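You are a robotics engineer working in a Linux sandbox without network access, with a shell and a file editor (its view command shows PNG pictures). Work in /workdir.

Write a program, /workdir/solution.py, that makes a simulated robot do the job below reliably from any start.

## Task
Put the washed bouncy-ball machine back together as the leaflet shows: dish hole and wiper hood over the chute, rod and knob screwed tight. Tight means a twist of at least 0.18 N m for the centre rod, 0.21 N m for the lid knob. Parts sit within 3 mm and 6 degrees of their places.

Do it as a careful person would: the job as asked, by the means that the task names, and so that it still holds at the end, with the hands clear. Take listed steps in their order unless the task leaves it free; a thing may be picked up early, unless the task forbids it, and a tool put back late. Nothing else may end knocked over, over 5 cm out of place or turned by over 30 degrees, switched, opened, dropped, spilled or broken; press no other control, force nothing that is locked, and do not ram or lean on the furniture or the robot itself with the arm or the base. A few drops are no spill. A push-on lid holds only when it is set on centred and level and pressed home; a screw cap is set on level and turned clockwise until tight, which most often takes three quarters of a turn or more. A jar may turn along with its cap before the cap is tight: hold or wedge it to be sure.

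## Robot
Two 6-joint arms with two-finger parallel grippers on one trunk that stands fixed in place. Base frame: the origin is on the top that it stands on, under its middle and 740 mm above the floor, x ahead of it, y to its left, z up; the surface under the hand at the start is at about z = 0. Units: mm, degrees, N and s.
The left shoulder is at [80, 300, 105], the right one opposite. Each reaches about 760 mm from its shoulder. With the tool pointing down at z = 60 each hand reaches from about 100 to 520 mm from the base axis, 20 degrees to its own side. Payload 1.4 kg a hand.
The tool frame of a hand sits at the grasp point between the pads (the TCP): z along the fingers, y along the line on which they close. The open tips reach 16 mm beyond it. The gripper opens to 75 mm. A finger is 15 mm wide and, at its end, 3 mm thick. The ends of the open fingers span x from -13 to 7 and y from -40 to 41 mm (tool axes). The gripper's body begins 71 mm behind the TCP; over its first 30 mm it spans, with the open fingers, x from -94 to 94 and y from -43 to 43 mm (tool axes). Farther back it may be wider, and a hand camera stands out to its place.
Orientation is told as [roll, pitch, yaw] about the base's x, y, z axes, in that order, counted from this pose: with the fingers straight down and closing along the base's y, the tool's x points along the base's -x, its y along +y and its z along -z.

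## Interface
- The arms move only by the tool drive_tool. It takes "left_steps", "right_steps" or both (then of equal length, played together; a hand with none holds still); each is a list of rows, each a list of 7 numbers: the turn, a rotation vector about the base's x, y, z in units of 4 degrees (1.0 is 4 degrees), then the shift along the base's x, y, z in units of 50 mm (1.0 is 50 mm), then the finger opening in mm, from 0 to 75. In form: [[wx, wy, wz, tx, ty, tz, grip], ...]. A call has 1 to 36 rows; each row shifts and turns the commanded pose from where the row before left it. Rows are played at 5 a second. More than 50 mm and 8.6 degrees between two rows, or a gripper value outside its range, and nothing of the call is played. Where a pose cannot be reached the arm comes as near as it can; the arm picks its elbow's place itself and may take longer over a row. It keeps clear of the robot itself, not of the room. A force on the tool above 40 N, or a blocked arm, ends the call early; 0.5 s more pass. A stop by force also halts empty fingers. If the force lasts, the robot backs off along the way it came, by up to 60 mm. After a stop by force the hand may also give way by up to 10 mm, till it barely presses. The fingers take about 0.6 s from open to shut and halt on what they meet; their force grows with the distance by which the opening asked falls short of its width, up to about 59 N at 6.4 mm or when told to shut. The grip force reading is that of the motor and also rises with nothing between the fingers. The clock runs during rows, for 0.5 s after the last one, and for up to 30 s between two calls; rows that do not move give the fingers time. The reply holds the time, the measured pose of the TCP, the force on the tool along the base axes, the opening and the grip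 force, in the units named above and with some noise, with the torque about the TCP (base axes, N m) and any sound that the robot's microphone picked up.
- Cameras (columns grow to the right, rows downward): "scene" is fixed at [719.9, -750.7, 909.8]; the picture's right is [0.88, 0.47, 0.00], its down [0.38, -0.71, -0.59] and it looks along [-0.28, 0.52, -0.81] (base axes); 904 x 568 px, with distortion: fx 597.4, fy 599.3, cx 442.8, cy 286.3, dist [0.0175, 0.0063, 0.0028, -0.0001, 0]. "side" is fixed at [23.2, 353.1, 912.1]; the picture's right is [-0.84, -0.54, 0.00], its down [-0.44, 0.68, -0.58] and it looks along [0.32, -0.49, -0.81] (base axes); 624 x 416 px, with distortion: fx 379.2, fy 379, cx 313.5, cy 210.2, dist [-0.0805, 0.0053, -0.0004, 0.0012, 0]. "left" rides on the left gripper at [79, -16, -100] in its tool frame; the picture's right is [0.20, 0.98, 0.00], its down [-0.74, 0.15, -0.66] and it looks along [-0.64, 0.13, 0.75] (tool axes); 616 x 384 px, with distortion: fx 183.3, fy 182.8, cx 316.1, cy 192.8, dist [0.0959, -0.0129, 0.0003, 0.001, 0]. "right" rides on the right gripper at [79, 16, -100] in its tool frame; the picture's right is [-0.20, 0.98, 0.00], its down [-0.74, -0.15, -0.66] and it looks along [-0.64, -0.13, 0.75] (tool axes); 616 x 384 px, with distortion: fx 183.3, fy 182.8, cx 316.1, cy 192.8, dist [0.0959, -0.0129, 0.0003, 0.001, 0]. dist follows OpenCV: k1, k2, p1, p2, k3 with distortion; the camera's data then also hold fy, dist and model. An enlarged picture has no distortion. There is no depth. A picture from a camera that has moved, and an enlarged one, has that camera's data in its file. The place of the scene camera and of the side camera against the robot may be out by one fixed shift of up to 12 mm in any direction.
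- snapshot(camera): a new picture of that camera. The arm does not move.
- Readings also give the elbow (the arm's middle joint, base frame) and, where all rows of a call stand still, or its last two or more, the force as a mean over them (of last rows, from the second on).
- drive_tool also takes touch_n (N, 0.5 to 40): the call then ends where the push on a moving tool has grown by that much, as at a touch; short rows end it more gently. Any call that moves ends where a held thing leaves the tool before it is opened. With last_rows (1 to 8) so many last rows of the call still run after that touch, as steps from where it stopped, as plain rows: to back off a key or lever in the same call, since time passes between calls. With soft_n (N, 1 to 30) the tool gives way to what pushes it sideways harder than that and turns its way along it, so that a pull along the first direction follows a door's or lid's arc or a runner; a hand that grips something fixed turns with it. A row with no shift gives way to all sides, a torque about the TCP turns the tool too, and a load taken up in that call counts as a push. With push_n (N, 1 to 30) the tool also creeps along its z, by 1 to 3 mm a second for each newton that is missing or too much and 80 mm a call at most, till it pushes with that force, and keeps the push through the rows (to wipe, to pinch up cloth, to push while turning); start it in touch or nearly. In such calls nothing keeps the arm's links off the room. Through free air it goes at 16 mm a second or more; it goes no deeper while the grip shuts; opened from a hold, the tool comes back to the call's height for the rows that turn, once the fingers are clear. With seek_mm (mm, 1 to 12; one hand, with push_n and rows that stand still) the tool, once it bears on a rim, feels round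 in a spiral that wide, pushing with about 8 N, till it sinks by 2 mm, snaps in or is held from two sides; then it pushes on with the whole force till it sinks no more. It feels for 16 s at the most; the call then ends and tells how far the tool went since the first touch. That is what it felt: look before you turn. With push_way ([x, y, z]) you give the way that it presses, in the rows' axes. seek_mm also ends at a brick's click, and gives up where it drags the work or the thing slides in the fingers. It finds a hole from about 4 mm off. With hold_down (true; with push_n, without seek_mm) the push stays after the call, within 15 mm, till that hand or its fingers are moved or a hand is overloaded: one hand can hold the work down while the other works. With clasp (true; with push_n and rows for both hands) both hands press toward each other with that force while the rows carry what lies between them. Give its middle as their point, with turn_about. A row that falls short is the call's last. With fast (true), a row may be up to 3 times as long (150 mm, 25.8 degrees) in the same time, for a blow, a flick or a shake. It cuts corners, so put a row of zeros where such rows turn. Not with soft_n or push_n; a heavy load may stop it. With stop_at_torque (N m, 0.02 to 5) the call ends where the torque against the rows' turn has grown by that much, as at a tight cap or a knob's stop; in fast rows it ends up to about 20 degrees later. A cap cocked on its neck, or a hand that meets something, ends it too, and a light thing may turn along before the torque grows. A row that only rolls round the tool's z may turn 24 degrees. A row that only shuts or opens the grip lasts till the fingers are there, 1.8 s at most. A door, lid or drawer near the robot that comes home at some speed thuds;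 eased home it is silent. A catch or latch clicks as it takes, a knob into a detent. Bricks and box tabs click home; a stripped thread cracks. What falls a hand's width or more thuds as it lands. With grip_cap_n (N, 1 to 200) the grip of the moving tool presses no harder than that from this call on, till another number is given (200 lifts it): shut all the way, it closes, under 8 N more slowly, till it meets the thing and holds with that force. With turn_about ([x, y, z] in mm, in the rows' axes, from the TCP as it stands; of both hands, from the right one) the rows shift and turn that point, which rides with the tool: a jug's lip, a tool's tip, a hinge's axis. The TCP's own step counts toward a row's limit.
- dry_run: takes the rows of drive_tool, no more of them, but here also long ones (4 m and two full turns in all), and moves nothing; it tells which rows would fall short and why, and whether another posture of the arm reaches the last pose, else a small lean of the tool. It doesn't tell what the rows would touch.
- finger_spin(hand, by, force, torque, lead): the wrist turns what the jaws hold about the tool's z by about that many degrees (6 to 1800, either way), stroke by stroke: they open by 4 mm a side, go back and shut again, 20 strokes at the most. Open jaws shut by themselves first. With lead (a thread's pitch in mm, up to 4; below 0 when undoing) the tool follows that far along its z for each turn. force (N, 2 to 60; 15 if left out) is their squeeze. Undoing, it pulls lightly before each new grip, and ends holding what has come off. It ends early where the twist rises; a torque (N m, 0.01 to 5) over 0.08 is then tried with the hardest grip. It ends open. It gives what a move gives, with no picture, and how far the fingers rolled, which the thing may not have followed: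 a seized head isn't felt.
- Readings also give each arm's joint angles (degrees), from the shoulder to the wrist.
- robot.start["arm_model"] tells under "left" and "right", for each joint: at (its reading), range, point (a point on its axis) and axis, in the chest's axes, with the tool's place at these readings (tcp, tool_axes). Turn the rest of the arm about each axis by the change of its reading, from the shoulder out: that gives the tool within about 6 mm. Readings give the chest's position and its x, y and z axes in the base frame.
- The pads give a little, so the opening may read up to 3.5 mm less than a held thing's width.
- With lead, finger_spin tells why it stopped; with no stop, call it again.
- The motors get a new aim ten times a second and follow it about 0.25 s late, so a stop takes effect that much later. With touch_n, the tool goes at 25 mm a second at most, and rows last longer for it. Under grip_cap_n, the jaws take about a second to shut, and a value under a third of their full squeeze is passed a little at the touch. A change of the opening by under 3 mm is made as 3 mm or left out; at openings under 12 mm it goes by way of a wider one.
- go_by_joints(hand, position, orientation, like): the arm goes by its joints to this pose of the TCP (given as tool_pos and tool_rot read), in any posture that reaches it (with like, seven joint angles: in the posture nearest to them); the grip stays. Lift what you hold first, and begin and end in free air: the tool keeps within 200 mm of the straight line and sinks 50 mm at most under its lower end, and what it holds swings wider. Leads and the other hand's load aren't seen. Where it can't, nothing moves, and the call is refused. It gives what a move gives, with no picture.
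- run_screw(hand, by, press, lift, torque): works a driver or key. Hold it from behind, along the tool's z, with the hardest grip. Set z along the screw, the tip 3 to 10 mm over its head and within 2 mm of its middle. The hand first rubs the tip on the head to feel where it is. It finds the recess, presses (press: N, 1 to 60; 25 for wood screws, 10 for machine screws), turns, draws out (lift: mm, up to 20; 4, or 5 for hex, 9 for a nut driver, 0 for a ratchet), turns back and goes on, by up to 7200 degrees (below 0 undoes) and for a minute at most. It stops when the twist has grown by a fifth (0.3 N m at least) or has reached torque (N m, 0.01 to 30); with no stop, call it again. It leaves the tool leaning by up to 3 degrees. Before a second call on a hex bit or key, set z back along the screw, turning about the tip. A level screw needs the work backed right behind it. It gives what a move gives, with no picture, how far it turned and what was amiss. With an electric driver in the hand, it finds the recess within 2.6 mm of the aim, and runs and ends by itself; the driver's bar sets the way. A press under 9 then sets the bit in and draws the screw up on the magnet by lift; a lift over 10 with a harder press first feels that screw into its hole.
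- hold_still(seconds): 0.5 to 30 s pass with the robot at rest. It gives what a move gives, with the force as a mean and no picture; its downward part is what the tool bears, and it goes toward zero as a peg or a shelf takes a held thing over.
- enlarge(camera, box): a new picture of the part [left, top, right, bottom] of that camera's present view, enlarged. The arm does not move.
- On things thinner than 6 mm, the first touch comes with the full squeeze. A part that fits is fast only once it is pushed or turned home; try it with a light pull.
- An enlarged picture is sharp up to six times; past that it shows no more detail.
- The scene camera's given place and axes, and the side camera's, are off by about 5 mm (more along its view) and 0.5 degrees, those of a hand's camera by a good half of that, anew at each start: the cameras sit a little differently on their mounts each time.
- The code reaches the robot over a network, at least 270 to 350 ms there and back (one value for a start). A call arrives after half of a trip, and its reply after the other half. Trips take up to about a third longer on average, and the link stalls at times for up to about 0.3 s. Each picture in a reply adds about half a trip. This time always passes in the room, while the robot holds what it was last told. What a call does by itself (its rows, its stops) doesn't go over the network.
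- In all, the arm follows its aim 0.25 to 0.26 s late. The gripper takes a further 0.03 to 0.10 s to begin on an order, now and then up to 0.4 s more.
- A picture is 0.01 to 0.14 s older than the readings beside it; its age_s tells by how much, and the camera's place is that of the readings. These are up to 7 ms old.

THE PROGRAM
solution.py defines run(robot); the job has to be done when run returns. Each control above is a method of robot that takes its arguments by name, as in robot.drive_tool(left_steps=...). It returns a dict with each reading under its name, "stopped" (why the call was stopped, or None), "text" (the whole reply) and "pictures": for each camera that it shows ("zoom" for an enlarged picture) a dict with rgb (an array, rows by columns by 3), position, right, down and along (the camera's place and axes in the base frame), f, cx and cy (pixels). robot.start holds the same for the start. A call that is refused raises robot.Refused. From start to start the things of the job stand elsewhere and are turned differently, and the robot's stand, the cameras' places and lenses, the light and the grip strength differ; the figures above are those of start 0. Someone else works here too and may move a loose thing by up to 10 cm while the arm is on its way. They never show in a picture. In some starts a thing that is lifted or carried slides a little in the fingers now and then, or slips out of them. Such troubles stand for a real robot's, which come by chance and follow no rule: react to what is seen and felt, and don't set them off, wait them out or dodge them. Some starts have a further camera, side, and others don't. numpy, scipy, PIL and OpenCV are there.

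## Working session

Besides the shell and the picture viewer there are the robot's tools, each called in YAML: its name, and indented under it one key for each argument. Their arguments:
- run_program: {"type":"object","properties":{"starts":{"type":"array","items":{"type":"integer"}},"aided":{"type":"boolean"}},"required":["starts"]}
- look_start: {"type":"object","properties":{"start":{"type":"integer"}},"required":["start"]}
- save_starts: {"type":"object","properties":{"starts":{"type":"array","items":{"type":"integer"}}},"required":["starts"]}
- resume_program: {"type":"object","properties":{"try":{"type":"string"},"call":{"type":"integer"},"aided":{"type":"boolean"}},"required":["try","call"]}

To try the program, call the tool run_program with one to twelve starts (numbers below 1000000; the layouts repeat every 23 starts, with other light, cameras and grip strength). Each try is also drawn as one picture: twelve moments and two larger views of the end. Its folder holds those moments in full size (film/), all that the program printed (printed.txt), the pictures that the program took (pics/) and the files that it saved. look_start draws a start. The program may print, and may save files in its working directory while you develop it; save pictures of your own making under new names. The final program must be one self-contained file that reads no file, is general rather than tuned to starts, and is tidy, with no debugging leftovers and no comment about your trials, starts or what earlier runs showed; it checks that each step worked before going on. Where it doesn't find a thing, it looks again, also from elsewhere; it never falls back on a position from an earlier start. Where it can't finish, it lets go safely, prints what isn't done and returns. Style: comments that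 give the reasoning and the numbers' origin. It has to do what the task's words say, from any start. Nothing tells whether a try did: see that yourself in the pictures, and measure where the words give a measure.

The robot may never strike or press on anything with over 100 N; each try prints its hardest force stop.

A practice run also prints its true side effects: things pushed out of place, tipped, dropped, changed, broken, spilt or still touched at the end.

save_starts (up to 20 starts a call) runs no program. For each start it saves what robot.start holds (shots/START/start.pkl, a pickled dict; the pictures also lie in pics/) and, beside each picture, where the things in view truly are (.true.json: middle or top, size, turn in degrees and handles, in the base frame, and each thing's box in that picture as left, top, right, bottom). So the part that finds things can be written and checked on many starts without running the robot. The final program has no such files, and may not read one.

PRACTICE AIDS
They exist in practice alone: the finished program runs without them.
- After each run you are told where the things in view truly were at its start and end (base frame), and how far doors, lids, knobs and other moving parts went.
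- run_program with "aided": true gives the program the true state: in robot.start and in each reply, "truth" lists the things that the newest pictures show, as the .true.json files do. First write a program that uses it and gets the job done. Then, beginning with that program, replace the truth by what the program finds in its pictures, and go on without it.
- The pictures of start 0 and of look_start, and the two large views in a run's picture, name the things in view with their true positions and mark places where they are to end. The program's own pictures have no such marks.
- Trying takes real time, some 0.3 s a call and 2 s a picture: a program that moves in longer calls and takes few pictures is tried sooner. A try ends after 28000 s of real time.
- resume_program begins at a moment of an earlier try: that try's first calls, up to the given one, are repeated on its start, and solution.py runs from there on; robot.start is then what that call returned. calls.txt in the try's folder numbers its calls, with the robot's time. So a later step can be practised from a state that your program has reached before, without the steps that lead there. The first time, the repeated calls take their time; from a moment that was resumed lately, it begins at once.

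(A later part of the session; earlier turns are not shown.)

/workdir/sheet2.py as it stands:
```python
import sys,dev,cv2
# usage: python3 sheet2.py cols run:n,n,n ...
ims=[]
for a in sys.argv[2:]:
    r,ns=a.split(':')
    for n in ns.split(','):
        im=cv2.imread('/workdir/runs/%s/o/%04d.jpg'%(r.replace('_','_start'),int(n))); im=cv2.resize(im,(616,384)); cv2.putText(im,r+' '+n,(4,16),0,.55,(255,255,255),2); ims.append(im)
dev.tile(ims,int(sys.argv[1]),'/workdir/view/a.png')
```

run_program:
  starts: [151,152,153,154,155,156,157,158,159,160,161,162]

```text
start 151: the program ran to its end; ended at 3110 s after 1218 calls; force stops 0; side effects: none; picture: runs/029_start151/film.png
truly, at the start (base frame, mm): machine foot middle [233.0, 350.0, 82.0], turned 92.0 degrees; coin cup middle [195.0, 212.0, 18.0], turned 135.0 degrees; ball chute middle [377.0, 509.0, 17.0], turned -87.0 degrees; machine body middle [501.0, 352.0, 50.0], turned -168.0 degrees; coin mechanism middle [363.0, 317.0, 27.0], turned -106.0 degrees; hopper dish middle [90.0, 562.0, 19.0], turned 35.0 degrees; pocket wheel middle [208.0, 70.0, 12.0], turned 95.0 degrees; wiper plate middle [329.0, 195.0, 12.0], turned -119.0 degrees; clear globe middle [355.0, -151.0, 50.0], turned -177.0 degrees; machine lid middle [154.0, -105.0, 16.0], turned 65.0 degrees; centre rod middle [438.0, 70.0, 58.0], turned -97.0 degrees; lid knob middle [303.0, 90.0, 10.0], turned -43.0 degrees; ball machine leaflet middle [596.0, -7.0, 133.0], turned -89.0 degrees; red toy fish middle [270.0, -615.0, 20.0], turned -65.0 degrees
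truly, at the end (base frame, mm): machine foot middle [249.0, 418.0, 82.0], turned 92.0 degrees; coin cup middle [212.0, 417.0, 30.0], turned -89.0 degrees; ball chute middle [286.0, 419.0, 29.0], turned 92.0 degrees; machine body middle [240.0, 418.0, 62.0], turned 92.0 degrees; coin mechanism middle [296.0, 419.0, 83.0], turned 92.0 degrees; hopper dish middle [241.0, 418.0, 124.0], turned 92.0 degrees; pocket wheel middle [241.0, 418.0, 128.0], turned 92.0 degrees; wiper plate middle [245.0, 418.0, 142.0], turned 87.0 degrees; clear globe middle [241.0, 417.0, 181.0], turned -42.0 degrees; machine lid middle [241.0, 417.0, 240.0], turned -178.0 degrees; centre rod middle [241.0, 418.0, 211.0], turned -178.0 degrees; lid knob middle [240.0, 418.0, 265.0], turned 84.0 degrees
The rod holds a twist of 0.49 N m.
The knob holds a twist of 0.28 N m.
The machine is together, with rod and knob tight.

start 152: the program ran to its end; ended at 2827 s after 1048 calls; force stops 0; side effects: none; picture: runs/029_start152/film.png
truly, at the start (base frame, mm): machine foot middle [357.0, 13.0, 82.0], turned 85.0 degrees; coin cup middle [254.0, 182.0, 18.0], turned 50.0 degrees; ball chute middle [516.0, 6.0, 17.0], turned -41.0 degrees; machine body middle [509.0, 301.0, 50.0], turned 92.0 degrees; coin mechanism middle [485.0, 168.0, 27.0], turned -154.0 degrees; hopper dish middle [222.0, 326.0, 19.0], turned -35.0 degrees; pocket wheel middle [165.0, -14.0, 12.0], turned 53.0 degrees; wiper plate middle [196.0, -154.0, 12.0], turned -58.0 degrees; clear globe middle [455.0, -426.0, 50.0], turned -8.0 degrees; machine lid middle [281.0, -307.0, 16.0], turned 137.0 degrees; centre rod middle [454.0, -174.0, 58.0], turned -114.0 degrees; lid knob middle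 [546.0, 86.0, 10.0], turned -175.0 degrees; ball machine leaflet middle [640.0, -328.0, 133.0], turned -90.0 degrees; sealed jar of bouncy balls middle [670.0, 380.0, 61.0], turned -90.0 degrees
truly, at the end (base frame, mm): machine foot middle [319.0, 54.0, 82.0], turned 28.0 degrees; coin cup middle [301.0, 87.0, 30.0], turned 28.0 degrees; ball chute middle [336.0, 20.0, 29.0], turned 28.0 degrees; machine body middle [315.0, 61.0, 62.0], turned 27.0 degrees; coin mechanism middle [341.0, 12.0, 83.0], turned 28.0 degrees; hopper dish middle [315.0, 61.0, 124.0], turned 27.0 degrees; pocket wheel middle [315.0, 61.0, 128.0], turned 28.0 degrees; wiper plate middle [317.0, 57.0, 142.0], turned 23.0 degrees; clear globe middle [315.0, 61.0, 181.0], turned 141.0 degrees; machine lid middle [314.0, 61.0, 240.0], turned 151.0 degrees; centre rod middle [315.0, 61.0, 211.0], turned 94.0 degrees; lid knob middle [315.0, 61.0, 265.0], turned 163.0 degrees
The rod holds a twist of 0.60 N m.
The knob holds a twist of 0.27 N m.
The machine is together, with rod and knob tight.

start 153: the program ran to its end; ended at 1941 s after 759 calls; force stops 0; side effects: none; picture: runs/029_start153/film.png
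truly, at the start (base frame, mm): machine foot middle [311.0, -196.0, 82.0], turned -125.0 degrees; coin cup middle [237.0, -9.0, 18.0], turned 98.0 degrees; ball chute middle [442.0, -315.0, 17.0], turned 144.0 degrees; machine body middle [388.0, 197.0, 50.0], turned 68.0 degrees; coin mechanism middle [353.0, 37.0, 27.0], turned -77.0 degrees; hopper dish middle [173.0, 116.0, 19.0], turned -155.0 degrees; pocket wheel middle [484.0, -64.0, 12.0], turned -113.0 degrees; wiper plate middle [619.0, -219.0, 12.0], turned -90.0 degrees; clear globe middle [733.0, -410.0, 50.0], turned 12.0 degrees; machine lid middle [479.0, -528.0, 16.0], turned 157.0 degrees; centre rod middle [516.0, -194.0, 58.0], turned -66.0 degrees; lid knob middle [511.0, 62.0, 10.0], turned 25.0 degrees; sealed jar of bouncy balls middle [346.0, 389.0, 61.0], turned -45.0 degrees; ball machine leaflet middle [809.0, -96.0, 133.0], turned -45.0 degrees
truly, at the end (base frame, mm): machine foot middle [311.0, -196.0, 82.0], turned -125.0 degrees; coin cup middle [341.0, -217.0, 30.0], turned 55.0 degrees; ball chute middle [280.0, -174.0, 29.0], turned -127.0 degrees; machine body middle [318.0, -201.0, 62.0], turned -126.0 degrees; coin mechanism middle [273.0, -168.0, 83.0], turned -126.0 degrees; hopper dish middle [318.0, -201.0, 124.0], turned -126.0 degrees; pocket wheel middle [318.0, -201.0, 128.0], turned -126.0 degrees; wiper plate middle [314.0, -198.0, 142.0], turned -128.0 degrees; clear globe middle [318.0, -201.0, 181.0], turned 22.0 degrees; machine lid middle [318.0, -201.0, 240.0], turned -98.0 degrees; centre rod middle [317.0, -201.0, 211.0], turned -56.0 degrees; lid knob middle [584.0, 313.0, 15.0], turned 44.0 degrees; sealed jar of bouncy balls middle [346.0, 389.0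, 61.0], turned -45.0 degrees
The rod holds a twist of 0.33 N m.
Stopped: no grasp can stand the knob up
Not done: knob

start 154: the program ran to its end; ended at 3141 s after 1233 calls; force stops 0; side effects: none; picture: runs/029_start154/film.png
truly, at the start (base frame, mm): machine foot middle [344.0, -49.0, 82.0], turned 100.0 degrees; coin cup middle [375.0, 96.0, 18.0], turned -21.0 degrees; ball chute middle [555.0, 93.0, 17.0], turned 143.0 degrees; machine body middle [538.0, 237.0, 50.0], turned 103.0 degrees; coin mechanism middle [516.0, -1.0, 27.0], turned 152.0 degrees; hopper dish middle [205.0, 129.0, 19.0], turned 72.0 degrees; pocket wheel middle [234.0, -283.0, 12.0], turned -94.0 degrees; wiper plate middle [369.0, -270.0, 12.0], turned 156.0 degrees; clear globe middle [370.0, -565.0, 50.0], turned -109.0 degrees; machine lid middle [143.0, -496.0, 16.0], turned 43.0 degrees; centre rod middle [498.0, -279.0, 58.0], turned -87.0 degrees; lid knob middle [268.0, -432.0, 10.0], turned -95.0 degrees; ball machine leaflet middle [644.0, -347.0, 133.0], turned -92.0 degrees; sealed jar of bouncy balls middle [670.0, 280.0, 61.0], turned -90.0 degrees
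truly, at the end (base frame, mm): machine foot middle [342.0, -48.0, 82.0], turned 99.0 degrees; coin cup middle [305.0, -54.0, 30.0], turned 99.0 degrees; ball chute middle [379.0, -42.0, 29.0], turned 99.0 degrees; machine body middle [333.0, -49.0, 62.0], turned 99.0 degrees; coin mechanism middle [387.0, -40.0, 83.0], turned 99.0 degrees; hopper dish middle [334.0, -49.0, 124.0], turned 99.0 degrees; pocket wheel middle [334.0, -49.0, 128.0], turned 99.0 degrees; wiper plate middle [338.0, -49.0, 141.0], turned 93.0 degrees; clear globe middle [334.0, -50.0, 181.0], turned 44.0 degrees; machine lid middle [334.0, -50.0, 240.0], turned 69.0 degrees; centre rod middle [334.0, -49.0, 211.0], turned 144.0 degrees; lid knob middle [334.0, -49.0, 265.0], turned 92.0 degrees
The rod holds a twist of 0.60 N m.
The knob holds a twist of 0.60 N m.
The machine is together, with rod and knob tight.

start 155: the program ran to its end; ended at 2843 s after 1083 calls; force stops 0; side effects: none; picture: runs/029_start155/film.png
truly, at the start (base frame, mm): machine foot middle [261.0, 23.0, 82.0], turned 180.0 degrees; coin cup middle [535.0, 80.0, 18.0], turned -7.0 degrees; ball chute middle [508.0, -3.0, 17.0], turned 59.0 degrees; machine body middle [448.0, 326.0, 50.0], turned 91.0 degrees; coin mechanism middle [199.0, 238.0, 27.0], turned -5.0 degrees; hopper dish middle [188.0, 378.0, 19.0], turned -3.0 degrees; pocket wheel middle [240.0, -162.0, 12.0], turned -95.0 degrees; wiper plate middle [485.0, -125.0, 12.0], turned -82.0 degrees; clear globe middle [432.0, -462.0, 50.0], turned 13.0 degrees; machine lid middle [235.0, -348.0, 16.0], turned 49.0 degrees; centre rod middle [363.0, -238.0, 58.0], turned -76.0 degrees; lid knob middle [351.0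, 149.0, 10.0], turned 121.0 degrees; ball machine leaflet middle [661.0, -297.0, 133.0], turned -89.0 degrees; sealed jar of bouncy balls middle [670.0, 380.0, 61.0], turned -90.0 degrees
truly, at the end (base frame, mm): machine foot middle [261.0, 24.0, 82.0], turned 179.0 degrees; coin cup middle [260.0, -13.0, 30.0], turned 0.0 degrees; ball chute middle [261.0, 62.0, 29.0], turned -180.0 degrees; machine body middle [261.0, 16.0, 62.0], turned 179.0 degrees; coin mechanism middle [262.0, 71.0, 83.0], turned 179.0 degrees; hopper dish middle [261.0, 16.0, 124.0], turned 179.0 degrees; pocket wheel middle [260.0, 16.0, 128.0], turned 179.0 degrees; wiper plate middle [261.0, 21.0, 142.0], turned 175.0 degrees; clear globe middle [261.0, 16.0, 181.0], turned 154.0 degrees; machine lid middle [261.0, 16.0, 240.0], turned 173.0 degrees; centre rod middle [261.0, 16.0, 211.0], turned -157.0 degrees; lid knob middle [261.0, 16.0, 265.0], turned 101.0 degrees
The rod holds a twist of 0.62 N m.
The knob holds a twist of 0.60 N m.
The machine is together, with rod and knob tight.

start 156: the program ran to its end; ended at 1562 s after 617 calls; force stops 1, the hardest at 43 N; side effects: none; picture: runs/029_start156/film.png
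truly, at the start (base frame, mm): machine foot middle [297.0, -220.0, 82.0], turned -90.0 degrees; coin cup middle [374.0, -76.0, 18.0], turned 33.0 degrees; ball chute middle [129.0, -221.0, 17.0], turned -72.0 degrees; machine body middle [529.0, 0.0, 50.0], turned 158.0 degrees; coin mechanism middle [239.0, -99.0, 27.0], turned -23.0 degrees; hopper dish middle [148.0, 127.0, 19.0], turned 91.0 degrees; pocket wheel middle [501.0, -238.0, 12.0], turned 180.0 degrees; wiper plate middle [410.0, -383.0, 12.0], turned -66.0 degrees; clear globe middle [183.0, -604.0, 50.0], turned 124.0 degrees; machine lid middle [232.0, -381.0, 16.0], turned -5.0 degrees; centre rod middle [339.0, -534.0, 58.0], turned -77.0 degrees; lid knob middle [412.0, -457.0, 10.0], turned -86.0 degrees; sealed jar of bouncy balls middle [670.0, 180.0, 61.0], turned -90.0 degrees; ball machine leaflet middle [620.0, -570.0, 133.0], turned -85.0 degrees; red tape gun middle [229.0, 654.0, 29.0], turned 10.0 degrees
truly, at the end (base frame, mm): machine foot middle [297.0, -220.0, 82.0], turned -90.0 degrees; coin cup middle [333.0, -220.0, 30.0], turned -90.0 degrees; ball chute middle [259.0, -220.0, 29.0], turned -92.0 degrees; machine body middle [285.0, -188.0, 83.0], turned -109.0 degrees; coin mechanism middle [132.0, 4.0, 27.0], turned -144.0 degrees; hopper dish middle [148.0, 127.0, 19.0], turned 91.0 degrees; pocket wheel middle [501.0, -238.0, 12.0], turned 180.0 degrees; wiper plate middle [410.0, -383.0, 12.0], turned -66.0 degrees; clear globe middle [183.0, -604.0, 50.0], turned 124.0 degrees; machine lid middle [232.0, -381.0, 16.0], turned -5.0 degrees; centre rod middle [339.0, -534.0, 58.0], turned -77.0 degrees; lid knob middle [412.0, -457.0, 10.0], turned -86.0 degrees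; sealed jar of bouncy balls middle [670.0, 180.0, 61.0], turned -90.0 degrees
Stopped: can't find the foot
Not done: mechanism, dish, wheel, wiper, rod, globe, lid, knob

start 157: the program ran to its end; ended at 2804 s after 1057 calls; force stops 0; side effects: none; picture: runs/029_start157/film.png
truly, at the start (base frame, mm): machine foot middle [330.0, -131.0, 82.0], turned 98.0 degrees; coin cup middle [582.0, -129.0, 18.0], turned -52.0 degrees; ball chute middle [252.0, 6.0, 17.0], turned 12.0 degrees; machine body middle [478.0, 108.0, 50.0], turned -51.0 degrees; coin mechanism middle [151.0, 9.0, 27.0], turned 126.0 degrees; hopper dish middle [301.0, 130.0, 19.0], turned -93.0 degrees; pocket wheel middle [213.0, -365.0, 12.0], turned -94.0 degrees; wiper plate middle [396.0, -270.0, 12.0], turned 77.0 degrees; clear globe middle [401.0, -523.0, 50.0], turned -67.0 degrees; machine lid middle [172.0, -519.0, 16.0], turned 26.0 degrees; centre rod middle [441.0, -355.0, 58.0], turned -63.0 degrees; lid knob middle [462.0, -33.0, 10.0], turned -32.0 degrees; ball machine leaflet middle [610.0, -415.0, 133.0], turned -91.0 degrees; sealed jar of bouncy balls middle [670.0, 280.0, 61.0], turned -90.0 degrees
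truly, at the end (base frame, mm): machine foot middle [333.0, -136.0, 82.0], turned -1.0 degrees; coin cup middle [334.0, -100.0, 30.0], turned 0.0 degrees; ball chute middle [333.0, -175.0, 29.0], turned 0.0 degrees; machine body middle [333.0, -128.0, 62.0], turned 0.0 degrees; coin mechanism middle [333.0, -184.0, 83.0], turned -1.0 degrees; hopper dish middle [334.0, -128.0, 124.0], turned 0.0 degrees; pocket wheel middle [334.0, -128.0, 128.0], turned 0.0 degrees; wiper plate middle [333.0, -133.0, 142.0], turned -5.0 degrees; clear globe middle [334.0, -128.0, 181.0], turned 48.0 degrees; machine lid middle [333.0, -128.0, 240.0], turned 122.0 degrees; centre rod middle [333.0, -128.0, 211.0], turned -167.0 degrees; lid knob middle [333.0, -128.0, 265.0], turned -96.0 degrees
The rod holds a twist of 0.60 N m.
The knob holds a twist of 0.30 N m.
The machine is together, with rod and knob tight.

start 158: the program ran to its end; ended at 2777 s after 1044 calls; force stops 0; side effects: none; picture: runs/029_start158/film.png
truly, at the start (base frame, mm): machine foot middle [273.0, -102.0, 82.0], turned 83.0 degrees; coin cup middle [426.0, -160.0, 18.0], turned 80.0 degrees; ball chute middle [472.0, -29.0, 17.0], turned 42.0 degrees; machine body middle [402.0, 333.0, 50.0], turned -139.0 degrees; coin mechanism middle [464.0, 150.0, 27.0], turned 140.0 degrees; hopper dish middle [294.0, 113.0, 19.0], turned 74.0 degrees; pocket wheel middle [230.0, -282.0, 12.0], turned -93.0 degrees; wiper plate middle [343.0, -310.0, 12.0], turned -25.0 degrees; clear globe middle [297.0, -513.0, 50.0], turned -102.0 degrees; machine lid middle [84.0, -489.0, 16.0], turned 14.0 degrees; centre rod middle [472.0, -400.0, 58.0], turned -92.0 degrees; lid knob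 middle [570.0, 41.0, 10.0], turned -163.0 degrees; ball machine leaflet middle [640.0, -332.0, 133.0], turned -93.0 degrees; sealed jar of bouncy balls middle [670.0, 280.0, 61.0], turned -90.0 degrees
truly, at the end (base frame, mm): machine foot middle [272.0, -102.0, 82.0], turned 82.0 degrees; coin cup middle [236.0, -97.0, 30.0], turned 82.0 degrees; ball chute middle [310.0, -106.0, 29.0], turned 83.0 degrees; machine body middle [264.0, -100.0, 62.0], turned 82.0 degrees; coin mechanism middle [319.0, -107.0, 83.0], turned 83.0 degrees; hopper dish middle [264.0, -100.0, 124.0], turned 82.0 degrees; pocket wheel middle [264.0, -101.0, 128.0], turned 82.0 degrees; wiper plate middle [269.0, -102.0, 142.0], turned 78.0 degrees; clear globe middle [265.0, -101.0, 181.0], turned 35.0 degrees; machine lid middle [265.0, -101.0, 240.0], turned 75.0 degrees; centre rod middle [264.0, -101.0, 211.0], turned 164.0 degrees; lid knob middle [264.0, -101.0, 265.0], turned -158.0 degrees
The rod holds a twist of 0.47 N m.
The knob holds a twist of 0.32 N m.
The machine is together, with rod and knob tight.

start 159: the program ran to its end; ended at 2859 s after 1083 calls; force stops 0; side effects: none; picture: runs/029_start159/film.png
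truly, at the start (base frame, mm): machine foot middle [270.0, -91.0, 82.0], turned -104.0 degrees; coin cup middle [409.0, -98.0, 18.0], turned -99.0 degrees; ball chute middle [538.0, -76.0, 17.0], turned -162.0 degrees; machine body middle [486.0, 273.0, 50.0], turned 170.0 degrees; coin mechanism middle [477.0, 90.0, 27.0], turned 90.0 degrees; hopper dish middle [171.0, 121.0, 19.0], turned -150.0 degrees; pocket wheel middle [302.0, -281.0, 12.0], turned -126.0 degrees; wiper plate middle [480.0, -203.0, 12.0], turned -85.0 degrees; clear globe middle [449.0, -491.0, 50.0], turned 67.0 degrees; machine lid middle [209.0, -468.0, 16.0], turned -8.0 degrees; centre rod middle [454.0, -309.0, 58.0], turned -116.0 degrees; lid knob middle [327.0, -388.0, 10.0], turned -107.0 degrees; ball machine leaflet middle [662.0, -381.0, 133.0], turned -90.0 degrees; sealed jar of bouncy balls middle [670.0, 280.0, 61.0], turned -90.0 degrees
truly, at the end (base frame, mm): machine foot middle [270.0, -90.0, 82.0], turned -105.0 degrees; coin cup middle [305.0, -99.0, 30.0], turned -105.0 degrees; ball chute middle [233.0, -80.0, 29.0], turned -106.0 degrees; machine body middle [277.0, -92.0, 62.0], turned -105.0 degrees; coin mechanism middle [224.0, -77.0, 83.0], turned -105.0 degrees; hopper dish middle [278.0, -92.0, 124.0], turned -105.0 degrees; pocket wheel middle [278.0, -92.0, 128.0], turned -105.0 degrees; wiper plate middle [273.0, -91.0, 141.0], turned -111.0 degrees; clear globe middle [278.0, -92.0, 181.0], turned -164.0 degrees; machine lid middle [277.0, -92.0, 240.0], turned 104.0 degrees; centre rod middle [277.0, -92.0, 211.0], turned 128.0 degrees; lid knob middle [277.0, -92.0, 265.0], turned 125.0 degrees
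The rod holds a twist of 0.60 N m.
The knob holds a twist of 0.60 N m.
The machine is together, with rod and knob tight.

start 160: the program ran to its end; ended at 2699 s after 1024 calls; force stops 0; side effects: none; picture: runs/029_start160/film.png
truly, at the start (base frame, mm): machine foot middle [302.0, 194.0, 82.0], turned -94.0 degrees; coin cup middle [188.0, 315.0, 18.0], turned 24.0 degrees; ball chute middle [453.0, 247.0, 17.0], turned 178.0 degrees; machine body middle [490.0, 515.0, 50.0], turned -144.0 degrees; coin mechanism middle [557.0, 167.0, 27.0], turned 168.0 degrees; hopper dish middle [95.0, 487.0, 19.0], turned 156.0 degrees; pocket wheel middle [178.0, 41.0, 12.0], turned 171.0 degrees; wiper plate middle [162.0, 185.0, 12.0], turned -158.0 degrees; clear globe middle [332.0, -63.0, 50.0], turned 75.0 degrees; machine lid middle [217.0, -218.0, 16.0], turned 90.0 degrees; centre rod middle [477.0, -93.0, 58.0], turned -75.0 degrees; lid knob middle [549.0, 225.0, 10.0], turned -89.0 degrees; ball machine leaflet middle [622.0, -185.0, 133.0], turned -94.0 degrees; sealed jar of bouncy balls middle [670.0, 580.0, 61.0], turned -90.0 degrees
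truly, at the end (base frame, mm): machine foot middle [306.0, 190.0, 82.0], turned 178.0 degrees; coin cup middle [304.0, 153.0, 30.0], turned -2.0 degrees; ball chute middle [307.0, 228.0, 29.0], turned 178.0 degrees; machine body middle [305.0, 182.0, 62.0], turned 178.0 degrees; coin mechanism middle [308.0, 237.0, 83.0], turned 178.0 degrees; hopper dish middle [306.0, 182.0, 124.0], turned 178.0 degrees; pocket wheel middle [306.0, 182.0, 128.0], turned 179.0 degrees; wiper plate middle [306.0, 187.0, 142.0], turned 174.0 degrees; clear globe middle [306.0, 182.0, 181.0], turned 142.0 degrees; machine lid middle [306.0, 182.0, 240.0], turned 131.0 degrees; centre rod middle [306.0, 182.0, 211.0], turned 129.0 degrees; lid knob middle [306.0, 182.0, 265.0], turned -151.0 degrees
The rod holds a twist of 0.52 N m.
The knob holds a twist of 0.26 N m.
The machine is together, with rod and knob tight.

start 161: the program ran to its end; ended at 3335 s after 1353 calls; force stops 0; side effects: none; picture: runs/029_start161/film.png
truly, at the start (base frame, mm): machine foot middle [286.0, -188.0, 82.0], turned -118.0 degrees; coin cup middle [470.0, -169.0, 18.0], turned 143.0 degrees; ball chute middle [107.0, 50.0, 17.0], turned 13.0 degrees; machine body middle [481.0, 120.0, 50.0], turned 76.0 degrees; coin mechanism middle [367.0, -2.0, 27.0], turned 115.0 degrees; hopper dish middle [238.0, 179.0, 19.0], turned 71.0 degrees; pocket wheel middle [403.0, -331.0, 12.0], turned -37.0 degrees; wiper plate middle [510.0, -249.0, 12.0], turned -28.0 degrees; clear globe middle [682.0, -430.0, 50.0], turned -133.0 degrees; machine lid middle [516.0, -527.0, 16.0], turned -61.0 degrees; centre rod middle [643.0, -337.0, 58.0], turned -29.0 degrees; lid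 knob middle [579.0, -350.0, 10.0], turned -34.0 degrees; sealed jar of bouncy balls middle [346.0, 389.0, 61.0], turned -45.0 degrees
truly, at the end (base frame, mm): machine foot middle [286.0, -188.0, 82.0], turned -119.0 degrees; coin cup middle [317.0, -206.0, 30.0], turned 61.0 degrees; ball chute middle [253.0, -169.0, 29.0], turned -120.0 degrees; machine body middle [293.0, -191.0, 62.0], turned -119.0 degrees; hopper dish middle [293.0, -191.0, 124.0], turned -119.0 degrees; pocket wheel middle [293.0, -191.0, 128.0], turned -119.0 degrees; wiper plate middle [289.0, -190.0, 142.0], turned -121.0 degrees; clear globe middle [293.0, -191.0, 181.0], turned -65.0 degrees; machine lid middle [293.0, -191.0, 240.0], turned 63.0 degrees; centre rod middle [293.0, -192.0, 211.0], turned -17.0 degrees; lid knob middle [293.0, -192.0, 265.0], turned 24.0 degrees; sealed jar of bouncy balls middle [346.0, 389.0, 61.0], turned -45.0 degrees
The rod holds a twist of 0.60 N m.
The knob holds a twist of 0.35 N m.
The machine is together, with rod and knob tight.

start 162: the program ran to its end; ended at 2670 s after 1034 calls; force stops 0; side effects: none; picture: runs/029_start162/film.png
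truly, at the start (base frame, mm): machine foot middle [183.0, -46.0, 82.0], turned 152.0 degrees; coin cup middle [181.0, 278.0, 18.0], turned 7.0 degrees; ball chute middle [509.0, 77.0, 17.0], turned -22.0 degrees; machine body middle [602.0, 251.0, 50.0], turned 30.0 degrees; coin mechanism middle [375.0, 246.0, 27.0], turned 105.0 degrees; hopper dish middle [177.0, 418.0, 19.0], turned 88.0 degrees; pocket wheel middle [230.0, 140.0, 12.0], turned 91.0 degrees; wiper plate middle [385.0, -3.0, 12.0], turned 74.0 degrees; clear globe middle [427.0, -248.0, 50.0], turned -89.0 degrees; machine lid middle [243.0, -312.0, 16.0], turned -109.0 degrees; centre rod middle [365.0, -146.0, 58.0], turned -106.0 degrees; lid knob middle [356.0, 106.0, 10.0], turned 135.0 degrees; ball machine leaflet middle [656.0, -199.0, 133.0], turned -88.0 degrees; sealed jar of bouncy balls middle [670.0, 480.0, 61.0], turned -90.0 degrees
truly, at the end (base frame, mm): machine foot middle [241.0, -59.0, 82.0], turned 30.0 degrees; coin cup middle [223.0, -27.0, 30.0], turned 30.0 degrees; ball chute middle [260.0, -92.0, 29.0], turned 30.0 degrees; machine body middle [237.0, -52.0, 62.0], turned 30.0 degrees; coin mechanism middle [265.0, -100.0, 83.0], turned 29.0 degrees; hopper dish middle [237.0, -52.0, 124.0], turned 30.0 degrees; pocket wheel middle [237.0, -52.0, 128.0], turned 30.0 degrees; wiper plate middle [239.0, -56.0, 141.0], turned 24.0 degrees; clear globe middle [237.0, -52.0, 181.0], turned 15.0 degrees; machine lid middle [237.0, -53.0, 240.0], turned -18.0 degrees; centre rod middle [237.0, -52.0, 211.0], turned 40.0 degrees; lid knob middle [237.0, -52.0, 265.0], turned -65.0 degrees
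The rod holds a twist of 0.60 N m.
The knob holds a twist of 0.60 N m.
The machine is together, with rod and knob tight.
```

```bash
cd /workdir; ls runs/029_start154 | grep -v state_; ls runs/029_start154/pics | tail -4; ls runs/029_start154/film; grep -nE "== LEG|!! |>> (find|seek|misj)" runs/029_start156/log.txt | cut -c1-200 | tail -60
```

```text
calls.txt
film
film.png
lags.pkl
log.txt
o
pics
printed.txt
solution.py
v
985_zoom.json
985_zoom.png
995_zoom.json
995_zoom.png
00_0s.png
01_56s.png
02_175s.png
03_292s.png
04_464s.png
05_715s.png
06_1100s.png
07_1357s.png
08_1669s.png
09_2061s.png
10_2819s.png
11_3141s.png
38:== LEG #47 cup right g 33 lean -10 low 24 w 56 cost 1.2 seat 4s
45:>> misjudged #51 right cup lead 0.000 -> 0.502 False
62:>> misjudged #65 right foot lead 0.000 -> 0.388 False
87:== LEG #82 chute right g 17 lean -20 low 12 w 38 cost 7.3 [360. -60.  30.] 2s
92:>> misjudged #84 right chute lead 0.000 -> 0.367 False
123:== LEG #109 chute right g 24 lean 44 low 12 w 38 cost 2.3 seat 0s
175:== LEG #147 body right g 50 lean 36 low 76 w 3.4 cost 6.1 [ 480.   24. -120.] 1s
180:>> misjudged #149 right body lead 0.000 -> 0.188 False
208:== LEG #171 body right g 14 lean 36 low 76 w 3.4 cost 1.0 seat 0s
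264:== LEG #215 mechanism left g 35 lean 44 low 39 w 12.1 cost 1.8 seat 0s
270:>> misjudged #218 left mechanism lead 0.000 -> 0.305 False
381:!! TROUBLE in insert: Trouble("the mechanism doesn't go in")
390:== LEG #323 mechanism left g 35 lean 44 low 39 w 12.1 cost 3.9 seat 0s
498: see #421 left 1.5s mech 0.60/292 ; foot!! 0.47/129; cup!! 0.02/58; chut!! 0.33/170; body!! 0.19/269 
499:!! TROUBLE in insert: Trouble('lost sight of the machine')
503: see #424 left 0.8s foot!! 0.16/99 ; cup!! 0.21/41; body!! 0.21/340 
504:>> find #424 left foot
506:>> seek #424-425 left foot 2s score 0.00 [ 0. -8. 82.] yaw 0 tilt 0 truth {}
508:>> seek #425-429 scene foot 9s score 0.38 [ 296. -221.   82.] yaw -91 tilt 0 truth {}
510:>> seek #429-434 side foot 10s score 0.35 [ 285. -209.   82.] yaw -94 tilt 0 truth {}
529:>> seek #443-448 right foot 9s score 0.31 [ 837. -295.   82.] yaw 5 tilt 0 truth {}
537:>> seek #451-456 right foot 9s score 0.30 [ 293. -241.   82.] yaw 179 tilt 0 truth {}
541:>> seek #457-461 right foot 7s score 0.19 [ 845. -308.   82.] yaw 76 tilt 0 truth {}
542:!! TROUBLE in find: Trouble("can't find the foot")
554: see #466 left 0.6s foot!! 0.50/254; chut 0.46/157; body!! 0.15/575 
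555: see #467 left 1.0s foot!! 0.36/258 ; chut 0.57/197; body!! 0.22/548 
556:>> find #467 left foot
557: see #468 left 1.6s lid 0.73/346 ; rod!! 0.37/42; glob 0.67/875; leaf 0.53/135 
558:>> seek #467-472 left foot 8s score 0.31 [ 292. -185.   82.] yaw 90 tilt 0 truth {}
560:>> seek #472-477 scene foot 8s score 0.20 [ 293. -187.   82.] yaw 77 tilt 0 truth {}
562:>> seek #477-482 side foot 8s score 0.33 [ 274. -194.   82.] yaw -21 tilt 0 truth {}
564:>> seek #482-483 right foot 0s score 0.00 [ 0. -8. 82.] yaw 0 tilt 0 truth {}
572:>> seek #486-491 right foot 12s score 0.44 [ 293. -221.   82.] yaw -92 tilt 0 truth {}
574:>> seek #491-496 scene foot 8s score 0.20 [ 295. -175.   82.] yaw 76 tilt 0 truth {}
576:>> seek #496-501 side foot 9s score 0.37 [ 293. -208.   82.] yaw -92 tilt 0 truth {}
584:>> seek #504-509 right foot 8s score 0.23 [ 316. -242.   82.] yaw -105 tilt 0 truth {}
592:>> seek #512-516 right foot 5s score 0.33 [ 299. -240.   82.] yaw 178 tilt 0 truth {}
598:>> seek #518-522 right foot 6s score 0.33 [ 811. -301.   82.] yaw 5 tilt 0 truth {}
599:!! TROUBLE in find: Trouble("can't find the foot")
608: see #526 left 0.3s foot!! 0.78/84; chut!! 0.36/148; body!! 0.21/176 
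609: see #527 scene 0.8s foot!! 0.42/297 ; cup!! 0.21/41; chut 0.44/199; body!! 0.09/636 
610:>> find #527 left foot
612:>> seek #527-531 left foot 4s score 0.34 [-101.   42.   82.] yaw 61 tilt 0 truth {}
614:>> seek #531-536 scene foot 5s score 0.21 [ 292. -181.   82.] yaw 83 tilt 0 truth {}
616:>> seek #536-541 side foot 5s score 0.35 [ 273. -195.   82.] yaw -21 tilt 0 truth {}
620:>> seek #542-546 right foot 4s score 0.15 [ 357. -114.   82.] yaw -140 tilt 0 truth {}
622:>> seek #546-550 scene foot 7s score 0.20 [ 270. -210.   82.] yaw -101 tilt 0 truth {}
624:>> seek #550-555 side foot 11s score 0.38 [ 292. -208.   82.] yaw -92 tilt 0 truth {}
630:>> seek #557-562 right foot 10s score 0.41 [ 291. -221.   82.] yaw -93 tilt 0 truth {}
632:>> seek #562-567 scene foot 7s score 0.21 [ 291. -185.   82.] yaw 72 tilt 0 truth {}
634:>> seek #567-572 side foot 7s score 0.34 [ 279. -198.   82.] yaw -9 tilt 0 truth {}
642:>> seek #575-579 right foot 5s score 0.24 [278. 422.  82.] yaw -85 tilt 0 truth {}
648:>> seek #581-586 right foot 8s score 0.22 [ 315. -242.   82.] yaw -105 tilt 0 truth {}
656:>> seek #589-593 right foot 7s score 0.33 [ 298. -240.   82.] yaw 178 tilt 0 truth {}
662:>> seek #595-599 right foot 7s score 0.16 [ 283. -278.   82.] yaw -92 tilt 0 truth {}
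663:!! TROUBLE in find: Trouble("can't find the foot")
```

```bash
cd /workdir; sed -n 208,345p runs/029_start156/log.txt | cut -c1-170; ls runs/029_start156/o | tr '\n' ' ' | cut -c1-1500
```

```text
== LEG #171 body right g 14 lean 36 low 76 w 3.4 cost 1.0 seat 0s
>> pick #171 body
>> approach #171 right  body
  #172 t454 driv r n4  [526.8, 2.6, 189.3] F [-3.3, -1.4, -2.3] M [-0.03, -0.05, 0.04] w 21.2  
  #173 t459 driv r n24  [440.4, -11.0, 177.8] F [0.6, -1.7, -0.9] M [0.02, 0.02, 0.01] w 21.2  
 see #174 right 0.1s body 0.86/308  
 see #175 right 0.2s  
  #176 t463 driv r n5  [441.0, -6.6, 144.1] F [2.1, 1.1, 1.4] M [0.02, 0.06, 0.03] w 21.2  
 see #177 right 0.1s body 0.87/380  
  #178 t466 driv r n10  [439.7, -10.3, 135.2] F [-0.6, -1.0, -0.9] M [-0.02, 0.03, 0.02] w 21.2  
 see #179 right 0.2s body 0.85/398  
  #180 t471 driv r n12  [442.9, -8.3, 142.2] F [1.3, 0.0, -0.4] M [-0.05, 0.03, 0.0] w 21.2  
 see #181 right 0.2s body 0.86/375  
  #182 t475 driv r n12  [439.9, -8.0, 99.0] F [1.4, 1.9, 1.5] M [0.0, 0.04, 0.03] w 21.2  
 see #183 right 0.1s body 0.88/462  
  #184 t477 driv r n3  [440.0, -8.0, 98.9] F [1.2, 1.1, -0.7] M [0.07, 0.01, 0.03] w 3.2  
  #185 t481 driv r n13  [440.3, -9.9, 139.9] F [-1.5, -2.2, -4.4] M [-0.14, 0.03, -0.02] w 3.2  
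 see #186 right 0.7s body 0.87/468  
>> insert #186 body
>> approach #186 right  foot
  #187 t484 driv r n5  [440.6, -9.2, 162.4] F [-1.8, -3.1, -4.9] M [-0.12, 0.04, -0.03] w 3.2  
  #188 t492 driv r n33  [221.8, -280.2, 282.4] F [0.0, 1.7, -2.6] M [-0.18, 0.09, -0.04] w 3.2  
 see #189 scene 0.1s foot 0.79/489 ; cup 0.89/314; chut 0.80/363 
 see #190 right 0.6s knob 0.38/188 
  #191 t498 driv r n12  [302.4, -272.5, 279.3] F [-0.2, -0.3, -3.8] M [-0.17, 0.02, 0.02] w 3.2  
 see #192 right 0.9s body 0.83/465 ; foot 0.73/43 
  #193 t501 driv r n4  [305.1, -270.6, 284.3] F [-0.6, 0.2, -3.0] M [-0.23, 0.0, -0.03] w 3.2  
  #194 t508 driv r n29  [302.4, -268.6, 153.5] F [1.3, -0.3, -1.9] M [-0.18, 0.04, -0.03] w 3.2  
 see #195 right 1.1s body 0.83/451 ; foot 0.71/149; cup 0.79/142; chut 0.98/43 
  #196 t513 driv r n10  [300.8, -269.9, 154.5] F [0.1, 0.9, -2.8] M [-0.19, 0.05, 0.0] w 3.2  
 see #197 right 1.0s body 0.82/451 ; foot 0.73/149; cup 0.77/145; chut 0.99/43 
  #198 t516 driv r n3  [301.3, -271.1, 151.3] F [0.3, 0.1, -3.0] M [-0.19, 0.06, -0.04] w 3.2  
  #199 t517 driv r n3  [302.1, -270.4, 146.3] F [-0.2, 1.0, -1.6] M [-0.18, 0.0, 0.0] w 3.2  
  #200 t519 driv r n3  [301.4, -270.6, 141.3] F [0.9, 0.5, -2.7] M [-0.22, 0.04, -0.03] w 3.2  
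  #201 t520 driv r n3  [301.3, -270.8, 135.7] F [0.5, 1.2, -2.6] M [-0.16, 0.03, -0.02] w 3.2  
  #202 t522 driv r n3  [301.7, -271.5, 132.6] F [1.0, 0.8, -3.0] M [-0.2, 0.03, -0.03] w 3.2  
 see #203 right 1.1s body 0.85/432 ; foot 0.74/137; cup 0.78/158; chut 0.83/108 
  #204 t525 driv r n3  [301.3, -271.8, 129.2] F [0.8, 1.4, -2.2] M [-0.18, 0.0, -0.03] w 3.2  
  #205 t526 driv r n3  [301.8, -271.8, 126.1] F [0.8, 0.4, -2.9] M [-0.23, -0.01, -0.03] w 3.2  
  #206 t528 driv r n3  [301.4, -271.4, 121.4] F [-0.3, 0.7, -2.8] M [-0.22, 0.02, -0.04] w 3.2  
  #207 t530 driv r n3  [301.1, -271.3, 116.8] F [1.2, -0.6, -3.7] M [-0.21, 0.03, -0.03] w 3.2  
  #208 t531 driv r n3  [300.8, -271.2, 116.8] F [0.8, 1.0, 0.9] M [-0.22, 0.41, -0.03] w 3.2  
>> sway #208 body   
  #209 t538 driv r n28  [300.6, -270.9, 116.0] F [2.4, 1.5, 0.8] M [-0.12, -0.06, -0.05] w 3.2  
 see #210 right 1.0s body 0.86/422 ; foot 0.76/104; cup 0.79/157; chut 0.80/168 
   body 
>> release #210 body
  #211 t541 driv r n4  [300.2, -271.3, 115.8] F [0.6, 1.2, -1.4] M [-0.13, 0.13, -0.12] w 3.2  
  #212 t543 driv r n3  [300.2, -270.8, 115.8] F [0.7, 0.2, 0.7] M [0.0, 0.03, -0.02] w 13.3  
  #213 t546 driv r n10  [301.6, -270.5, 155.3] F [-1.2, 0.9, -0.3] M [0.0, -0.02, -0.02] w 13.3  
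  #214 t548 driv r n8  [264.7, -274.7, 207.0] F [-1.0, 0.0, -1.3] M [0.0, 0.0, 0.01] w 13.3  
 see #215 right 0.5s foot 0.66/351 ; cup 0.74/429; chut 0.75/355; body 0.88/574 
   body 
== state 0215 at call 215
>> next_leg #215
<< next_leg <<run_path>.Leg object at 0x7f3f4d5e3e90>
== LEG #215 mechanism left g 35 lean 44 low 39 w 12.1 cost 1.8 seat 0s
  #216 t554 driv r n18  [181.0, -471.8, 398.6] F [-1.0, -0.7, -1.5] M [-0.04, 0.02, 0.09] w 13.3  
>> pick #216 mechanism
>> approach #216 left  mechanism
  #217 t561 driv l n28  [168.8, 52.1, 89.8] F [0.5, 0.6, 1.5] M [-0.01, 0.0, -0.02] w 30.2  
 see #218 left 0.4s mech 0.69/434  
>> misjudged #218 left mechanism lead 0.000 -> 0.305 False
 see #219 left 0.7s  
  #220 t569 driv l n14  [234.7, -92.6, 92.7] F [-0.1, 1.8, -0.6] M [0.02, 0.0, -0.01] w 30.2  
 see #221 left 0.4s mech 0.69/458  
  #222 t573 driv l n11  [234.1, -93.5, 97.1] F [0.5, 0.4, 0.0] M [0.05, 0.0, 0.02] w 30.2  
 see #223 left 0.3s mech 0.71/459  
  #224 t577 driv l n11  [233.6, -94.1, 60.1] F [0.5, -1.0, 1.3] M [0.03, 0.0, 0.01] w 30.2  
 see #225 left 0.3s mech 0.70/307  
  #226 t581 driv l n10  [234.2, -93.2, 58.0] F [-0.8, 0.0, 0.7] M [-0.01, 0.0, 0.02] w 30.2  
 see #227 left 0.3s mech 0.71/299  
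  #228 t584 driv l n3  [234.5, -93.0, 57.7] F [-0.3, 0.6, 1.8] M [-0.01, -0.02, 0.05] w 11.9  
  #229 t587 driv l n12  [235.4, -91.2, 88.6] F [-0.3, -0.6, -3.2] M [0.01, -0.01, -0.01] w 11.9  
 see #230 left 0.3s mech 0.65/290  
>> insert #230 mechanism
>> approach #230 left  foot
  #231 t591 driv l n12  [235.7, -90.3, 253.4] F [-0.8, 2.0, -4.4] M [-0.02, 0.0, 0.02] w 11.9  
  #232 t597 driv l n24  [208.7, -93.7, 256.9] F [-0.6, -0.7, -1.6] M [0.03, -0.01, 0.04] w 11.9  
 see #233 left 0.3s foot 0.68/271 ; cup 0.78/51; chut 0.83/173; body 0.83/416 
 see #234 left 0.7s  
  #235 t602 driv l n11  [254.5, -205.9, 196.8] F [1.1, -1.4, -0.3] M [0.05, -0.04, 0.03] w 11.9  
 see #236 left 0.7s mech 0.74/293 ; foot 0.74/114; cup 0.89/80; chut 0.88/96; body 0.86/324 
  #237 t606 driv l n4  [255.0, -207.5, 197.9] F [-0.9, 2.2, -3.8] M [-0.02, 0.03, 0.02] w 11.9  
  #238 t608 driv l n10  [255.3, -210.5, 176.8] F [1.8, -3.6, -0.4] M [0.02, 0.02, 0.02] w 11.9  
 see #239 left 0.6s mech 0.71/287 ; foot 0.71/114; cup 0.89/56; chut 0.91/118; body 0.81/333 
  #240 t613 driv l n11  [254.0, -209.3, 176.5] F [1.8, -3.9, 0.3] M [0.06, 0.0, 0.01] w 11.9  
 see #241 left 0.7s mech 0.70/288 ; foot 0.73/116; cup 0.88/52; chut 0.92/118; body 0.81/319 
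  #242 t617 driv l n11  [253.1, -208.4, 179.6] F [1.3, -2.6, -0.6] M [0.03, 0.0, 0.01] w 11.9  
 see #243 left 0.6s mech 0.72/288 ; foot 0.72/117; cup 0.89/60; chut 0.92/118; body 0.80/319 
  #244 t620 driv l n3  [253.2, -211.1, 176.1] F [0.1, -0.9, -0.9] M [-0.02, 0.02, -0.03] w 11.9  
  #245 t622 driv l n3  [253.1, -211.0, 175.8] F [1.8, -2.4, -0.8] M [-0.01, 0.03, -0.03] w 11.9  
>> sway #245 mechanism   
  #246 t628 driv l n28  [251.1, -207.5, 171.7] F [-0.7, 1.7, -2.9] M [-0.05, 0.0, -0.03] w 11.9  
  #247 t630 driv l n3  [252.3, -209.5, 165.6] F [0.2, -2.7, -1.3] M [0.05, 0.01, 0.02] w 11.9  
  #248 t631 driv l n3  [252.3, -209.5, 162.4] F [1.0, -2.7, 0.5] M [0.08, 0.01, 0.01] w 11.9  
  #249 t633 driv l n3  [251.8, -209.5, 155.1] F [2.3, -3.9, -1.0] M [0.04, 0.01, 0.02] w 11.9  
  #250 t634 driv l n3  [252.1, -209.0, 151.8] F [1.4, -3.3, -1.1] M [0.04, 0.01, 0.02] w 11.9  
  #251 t636 driv l n3  [251.7, -209.1, 147.3] F [2.2, -2.6, -0.2] M [0.09, -0.01, 0.0] w 11.9  
  #252 t637 driv l n3  [252.1, -209.0, 143.8] F [1.4, -2.7, -1.3] M [0.09, -0.01, 0.05] w 11.9  
  #253 t639 driv l n3  [251.1, -209.1, 140.9] F [2.9, -4.6, 1.9] M [0.07, 0.05, 0.03] w 11.9  
  #254 t640 driv l n3  [251.5, -208.9, 138.2] F [1.3, -2.4, -0.8] M [0.11, 0.03, 0.04] w 11.9  
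  #255 t642 driv l n3  [250.7, -208.9, 135.4] F [1.2, -2.2, 0.8] M [0.09, 0.0, 0.04] w 11.9  
  #256 t644 driv l n3  [251.1, -208.8, 133.0] F [1.1, -1.8, 0.0] M [0.09, 0.02, 0.02] w 11.9  
>> sway #256 mechanism   
  #257 t650 driv l n28  [250.6, -209.6, 132.5] F [2.9, -2.9, -1.4] M [-0.11, 0.03, 0.01] w 11.9  
  #258 t655 driv l n18  [252.8, -208.7, 191.1] F [-1.7, 1.5, -3.3] M [0.0, -0.01, 0.04] w 11.9  
 see #259 left 1.1s mech 0.72/290 ; foot 0.74/116; cup 0.89/78; chut 0.90/105; body 0.81/304 
  #260 t659 driv l n10  [252.3, -209.6, 175.8] F [2.0, -3.6, 0.2] M [0.05, 0.07, 0.01] w 11.9  
 see #261 left 1.0s mech 0.73/293 ; foot 0.71/119; cup 0.89/58; chut 0.92/128; body 0.80/305 
  #262 t664 driv l n11  [253.8, -209.6, 177.6] F [4.5, -9.1, 3.4] M [0.1, 0.06, -0.04] w 11.9  
 see #263 left 0.9s mech 0.72/291 ; foot 0.72/119; cup 0.89/62; chut 0.91/122; body 0.79/308 
  #264 t667 driv l n3  [255.2, -210.3, 176.8] F [0.5, -3.0, -0.4] M [0.04, 0.01, 0.03] w 11.9  
  #265 t669 driv l n3  [256.1, -211.7, 176.4] F [4.4, -8.8, 4.5] M [0.1, 0.03, 0.0] w 11.9  
>> sway #265 mechanism   
  #266 t675 driv l n28  [255.9, -207.3, 176.4] F [0.1, 0.9, -1.8] M [0.0, 0.02, 0.04] w 11.9  
  #267 t678 driv l n10  [256.7, -208.9, 193.5] F [-2.4, 2.9, -3.7] M [-0.03, -0.02, 0.01] w 11.9  
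 see #268 left 0.9s mech 0.71/290 ; foot 0.74/115; cup 0.90/84; chut 0.87/104; body 0.84/329 
  #269 t683 driv l n10  [256.8, -210.6, 177.2] F [2.9, -3.2, 0.1] M [0.03, 0.01, -0.04] w 11.9  
 see #270 left 0.9s mech 0.73/287 ; foot 0.74/117; cup 0.90/64; chut 0.91/122; body 0.80/336 
  #271 t687 driv l n11  [255.4, -211.3, 180.4] F [2.3, -2.4, -1.2] M [0.03, 0.02, -0.05] w 11.9  
 see #272 left 0.9s mech 0.72/287 ; foot 0.76/112; cup 0.90/68; chut 0.89/118; body 0.79/334 
  #273 t692 driv l n10  [252.9, -210.6, 177.1] F [2.0, -3.2, -0.3] M [0.01, 0.02, -0.01] w 11.9  
 see #274 left 1.0s mech 0.71/292 ; foot 0.73/119; cup 0.89/60; chut 0.92/121; body 0.82/314 
  #275 t695 driv l n3  [253.1, -211.8, 176.8] F [2.6, -3.4, -0.4] M [0.04, 0.05, 0.01] w 11.9  
  #276 t696 driv l n3  [253.2, -212.2, 176.3] F [1.8, -3.5, 1.1] M [0.05, 0.04, -0.06] w 11.9  
>> sway #276 mechanism   
  #277 t703 driv l n28  [251.8, -209.5, 174.7] F [-0.3, 1.7, -2.9] M [0.03, -0.01, 0.01] w 11.9  
  #278 t706 driv l n10  [251.6, -210.3, 191.4] F [-0.9, 1.8, -2.6] M [0.02, 0.03, 0.04] w 11.9  
 see #279 left 1.1s mech 0.72/286 ; foot 0.76/118; cup 0.90/82; chut 0.90/105; body 0.84/303 
  #280 t711 driv l n10  [253.3, -211.1, 177.4] F [1.3, -3.7, -0.7] M [0.08, 0.04, 0.03] w 11.9  
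 see #281 left 1.0s mech 0.73/295 ; foot 0.70/118; cup 0.90/64; chut 0.90/121; body 0.79/298 
  #282 t715 driv l n11  [255.2, -209.2, 177.2] F [1.3, -1.5, -1.5] M [0.06, -0.01, 0.0] w 11.9  
 see #283 left 1.0s mech 0.70/291 ; foot 0.70/119; cup 0.90/59; chut 0.92/123; body 0.81/315 
  #284 t719 driv l n3  [257.0, -210.8, 176.4] F [1.3, -3.1, 0.2] M [0.05, 0.0, 0.04] w 11.9  
  #285 t720 driv l n3  [256.9, -211.2, 175.8] F [-1.5, 0.2, -3.6] M [-0.04, -0.02, 0.01] w 11.9  
>> sway #285 mechanism   
  #286 t727 driv l n28  [255.4, -206.1, 176.6] F [-1.5, 3.2, -3.3] M [-0.04, -0.02, -0.02] w 11.9  
0005.jpg 0006.jpg 0007.jpg 0026.jpg 0027.jpg 0028.jpg 0029.jpg 0035.jpg 0039.jpg 0043.jpg 0047.jpg 0051.jpg 0052.jpg 0054.jpg 0056.jpg 0058.jpg 0061.jpg 0065.jpg 0066.jpg 0068.jpg 0071.jpg 0077.jpg 0082.jpg 0084.jpg 0085.jpg 0087.jpg 0089.jpg 0091.jpg 0094.jpg 0097.jpg 0099.jpg 0109.jpg 0112.jpg 0113.jpg 0115.jpg 0117.jpg 0119.jpg 0122.jpg 0126.jpg 0127.jpg 0129.jpg 0132.jpg 0134.jpg 0142.jpg 0147.jpg 0149.jpg 0150.jpg 0152.jpg 0154.jpg 0156.jpg 0159.jpg 0161.jpg 0163.jpg 0171.jpg 0174.jpg 0175.jpg 0177.jpg 0179.jpg 0181.jpg 0183.jpg 0186.jpg 0189.jpg 0190.jpg 0192.jpg 0195.jpg 0197.jpg 0203.jpg 0210.jpg 0215.jpg 0218.jpg 0219.jpg 0221.jpg 0223.jpg 0225.jpg 0227.jpg 0230.jpg 0233.jpg 0234.jpg 0236.jpg 0239.jpg 0241.jpg 0243.jpg 0259.jpg 0261.jpg 0263.jpg 0268.jpg 0270.jpg 0272.jpg 0274.jpg 0279.jpg 0281.jpg 0283.jpg 0288.jpg 0290.jpg 0292.jpg 0294.jpg 0299.jpg 0301.jpg 0303.jpg 0319.jpg 0322.jpg 0323.jpg 0325.jpg 0326.jpg 0328.jpg 0331.jpg 0333.jpg 0338.jpg 0340.jpg 0342.jpg 0358.jpg 0360.jpg 0362.jpg 0367.jpg 0369.jpg 0371.jpg 0379.jpg 0381.jpg 0383.jpg 0385.jpg 0400.jpg 0402.jpg 0404.jpg 0406.jpg 0408.jpg 0421.jpg 0423.jpg 0424.jpg 0425.jpg 0426.jpg 0430.jpg 0444.jpg 0452.jpg 0458.jpg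 0466.jpg 0467.jpg 0468.jpg 0473.jpg 0478.jpg 0483.jpg 0487.jpg 0492.jpg 0497.jpg 0505.jpg 0513.jpg 0519.jpg 0526.jpg 0527.jpg 0528.jpg 0532.jpg 0537.jpg 0543.jpg 0547.jpg 0551.jpg 0558.jpg 0563.jpg 0568.jpg 0576.jpg 0582.jpg 0590.jpg 0596.jpg 0604.jpg 0606.jpg 0615.jpg 
```

```bash
cd /workdir; python3 sheet2.py 3 029_156:218,221,225,230,236,243,259,319,322
```

```text
(no output)
```

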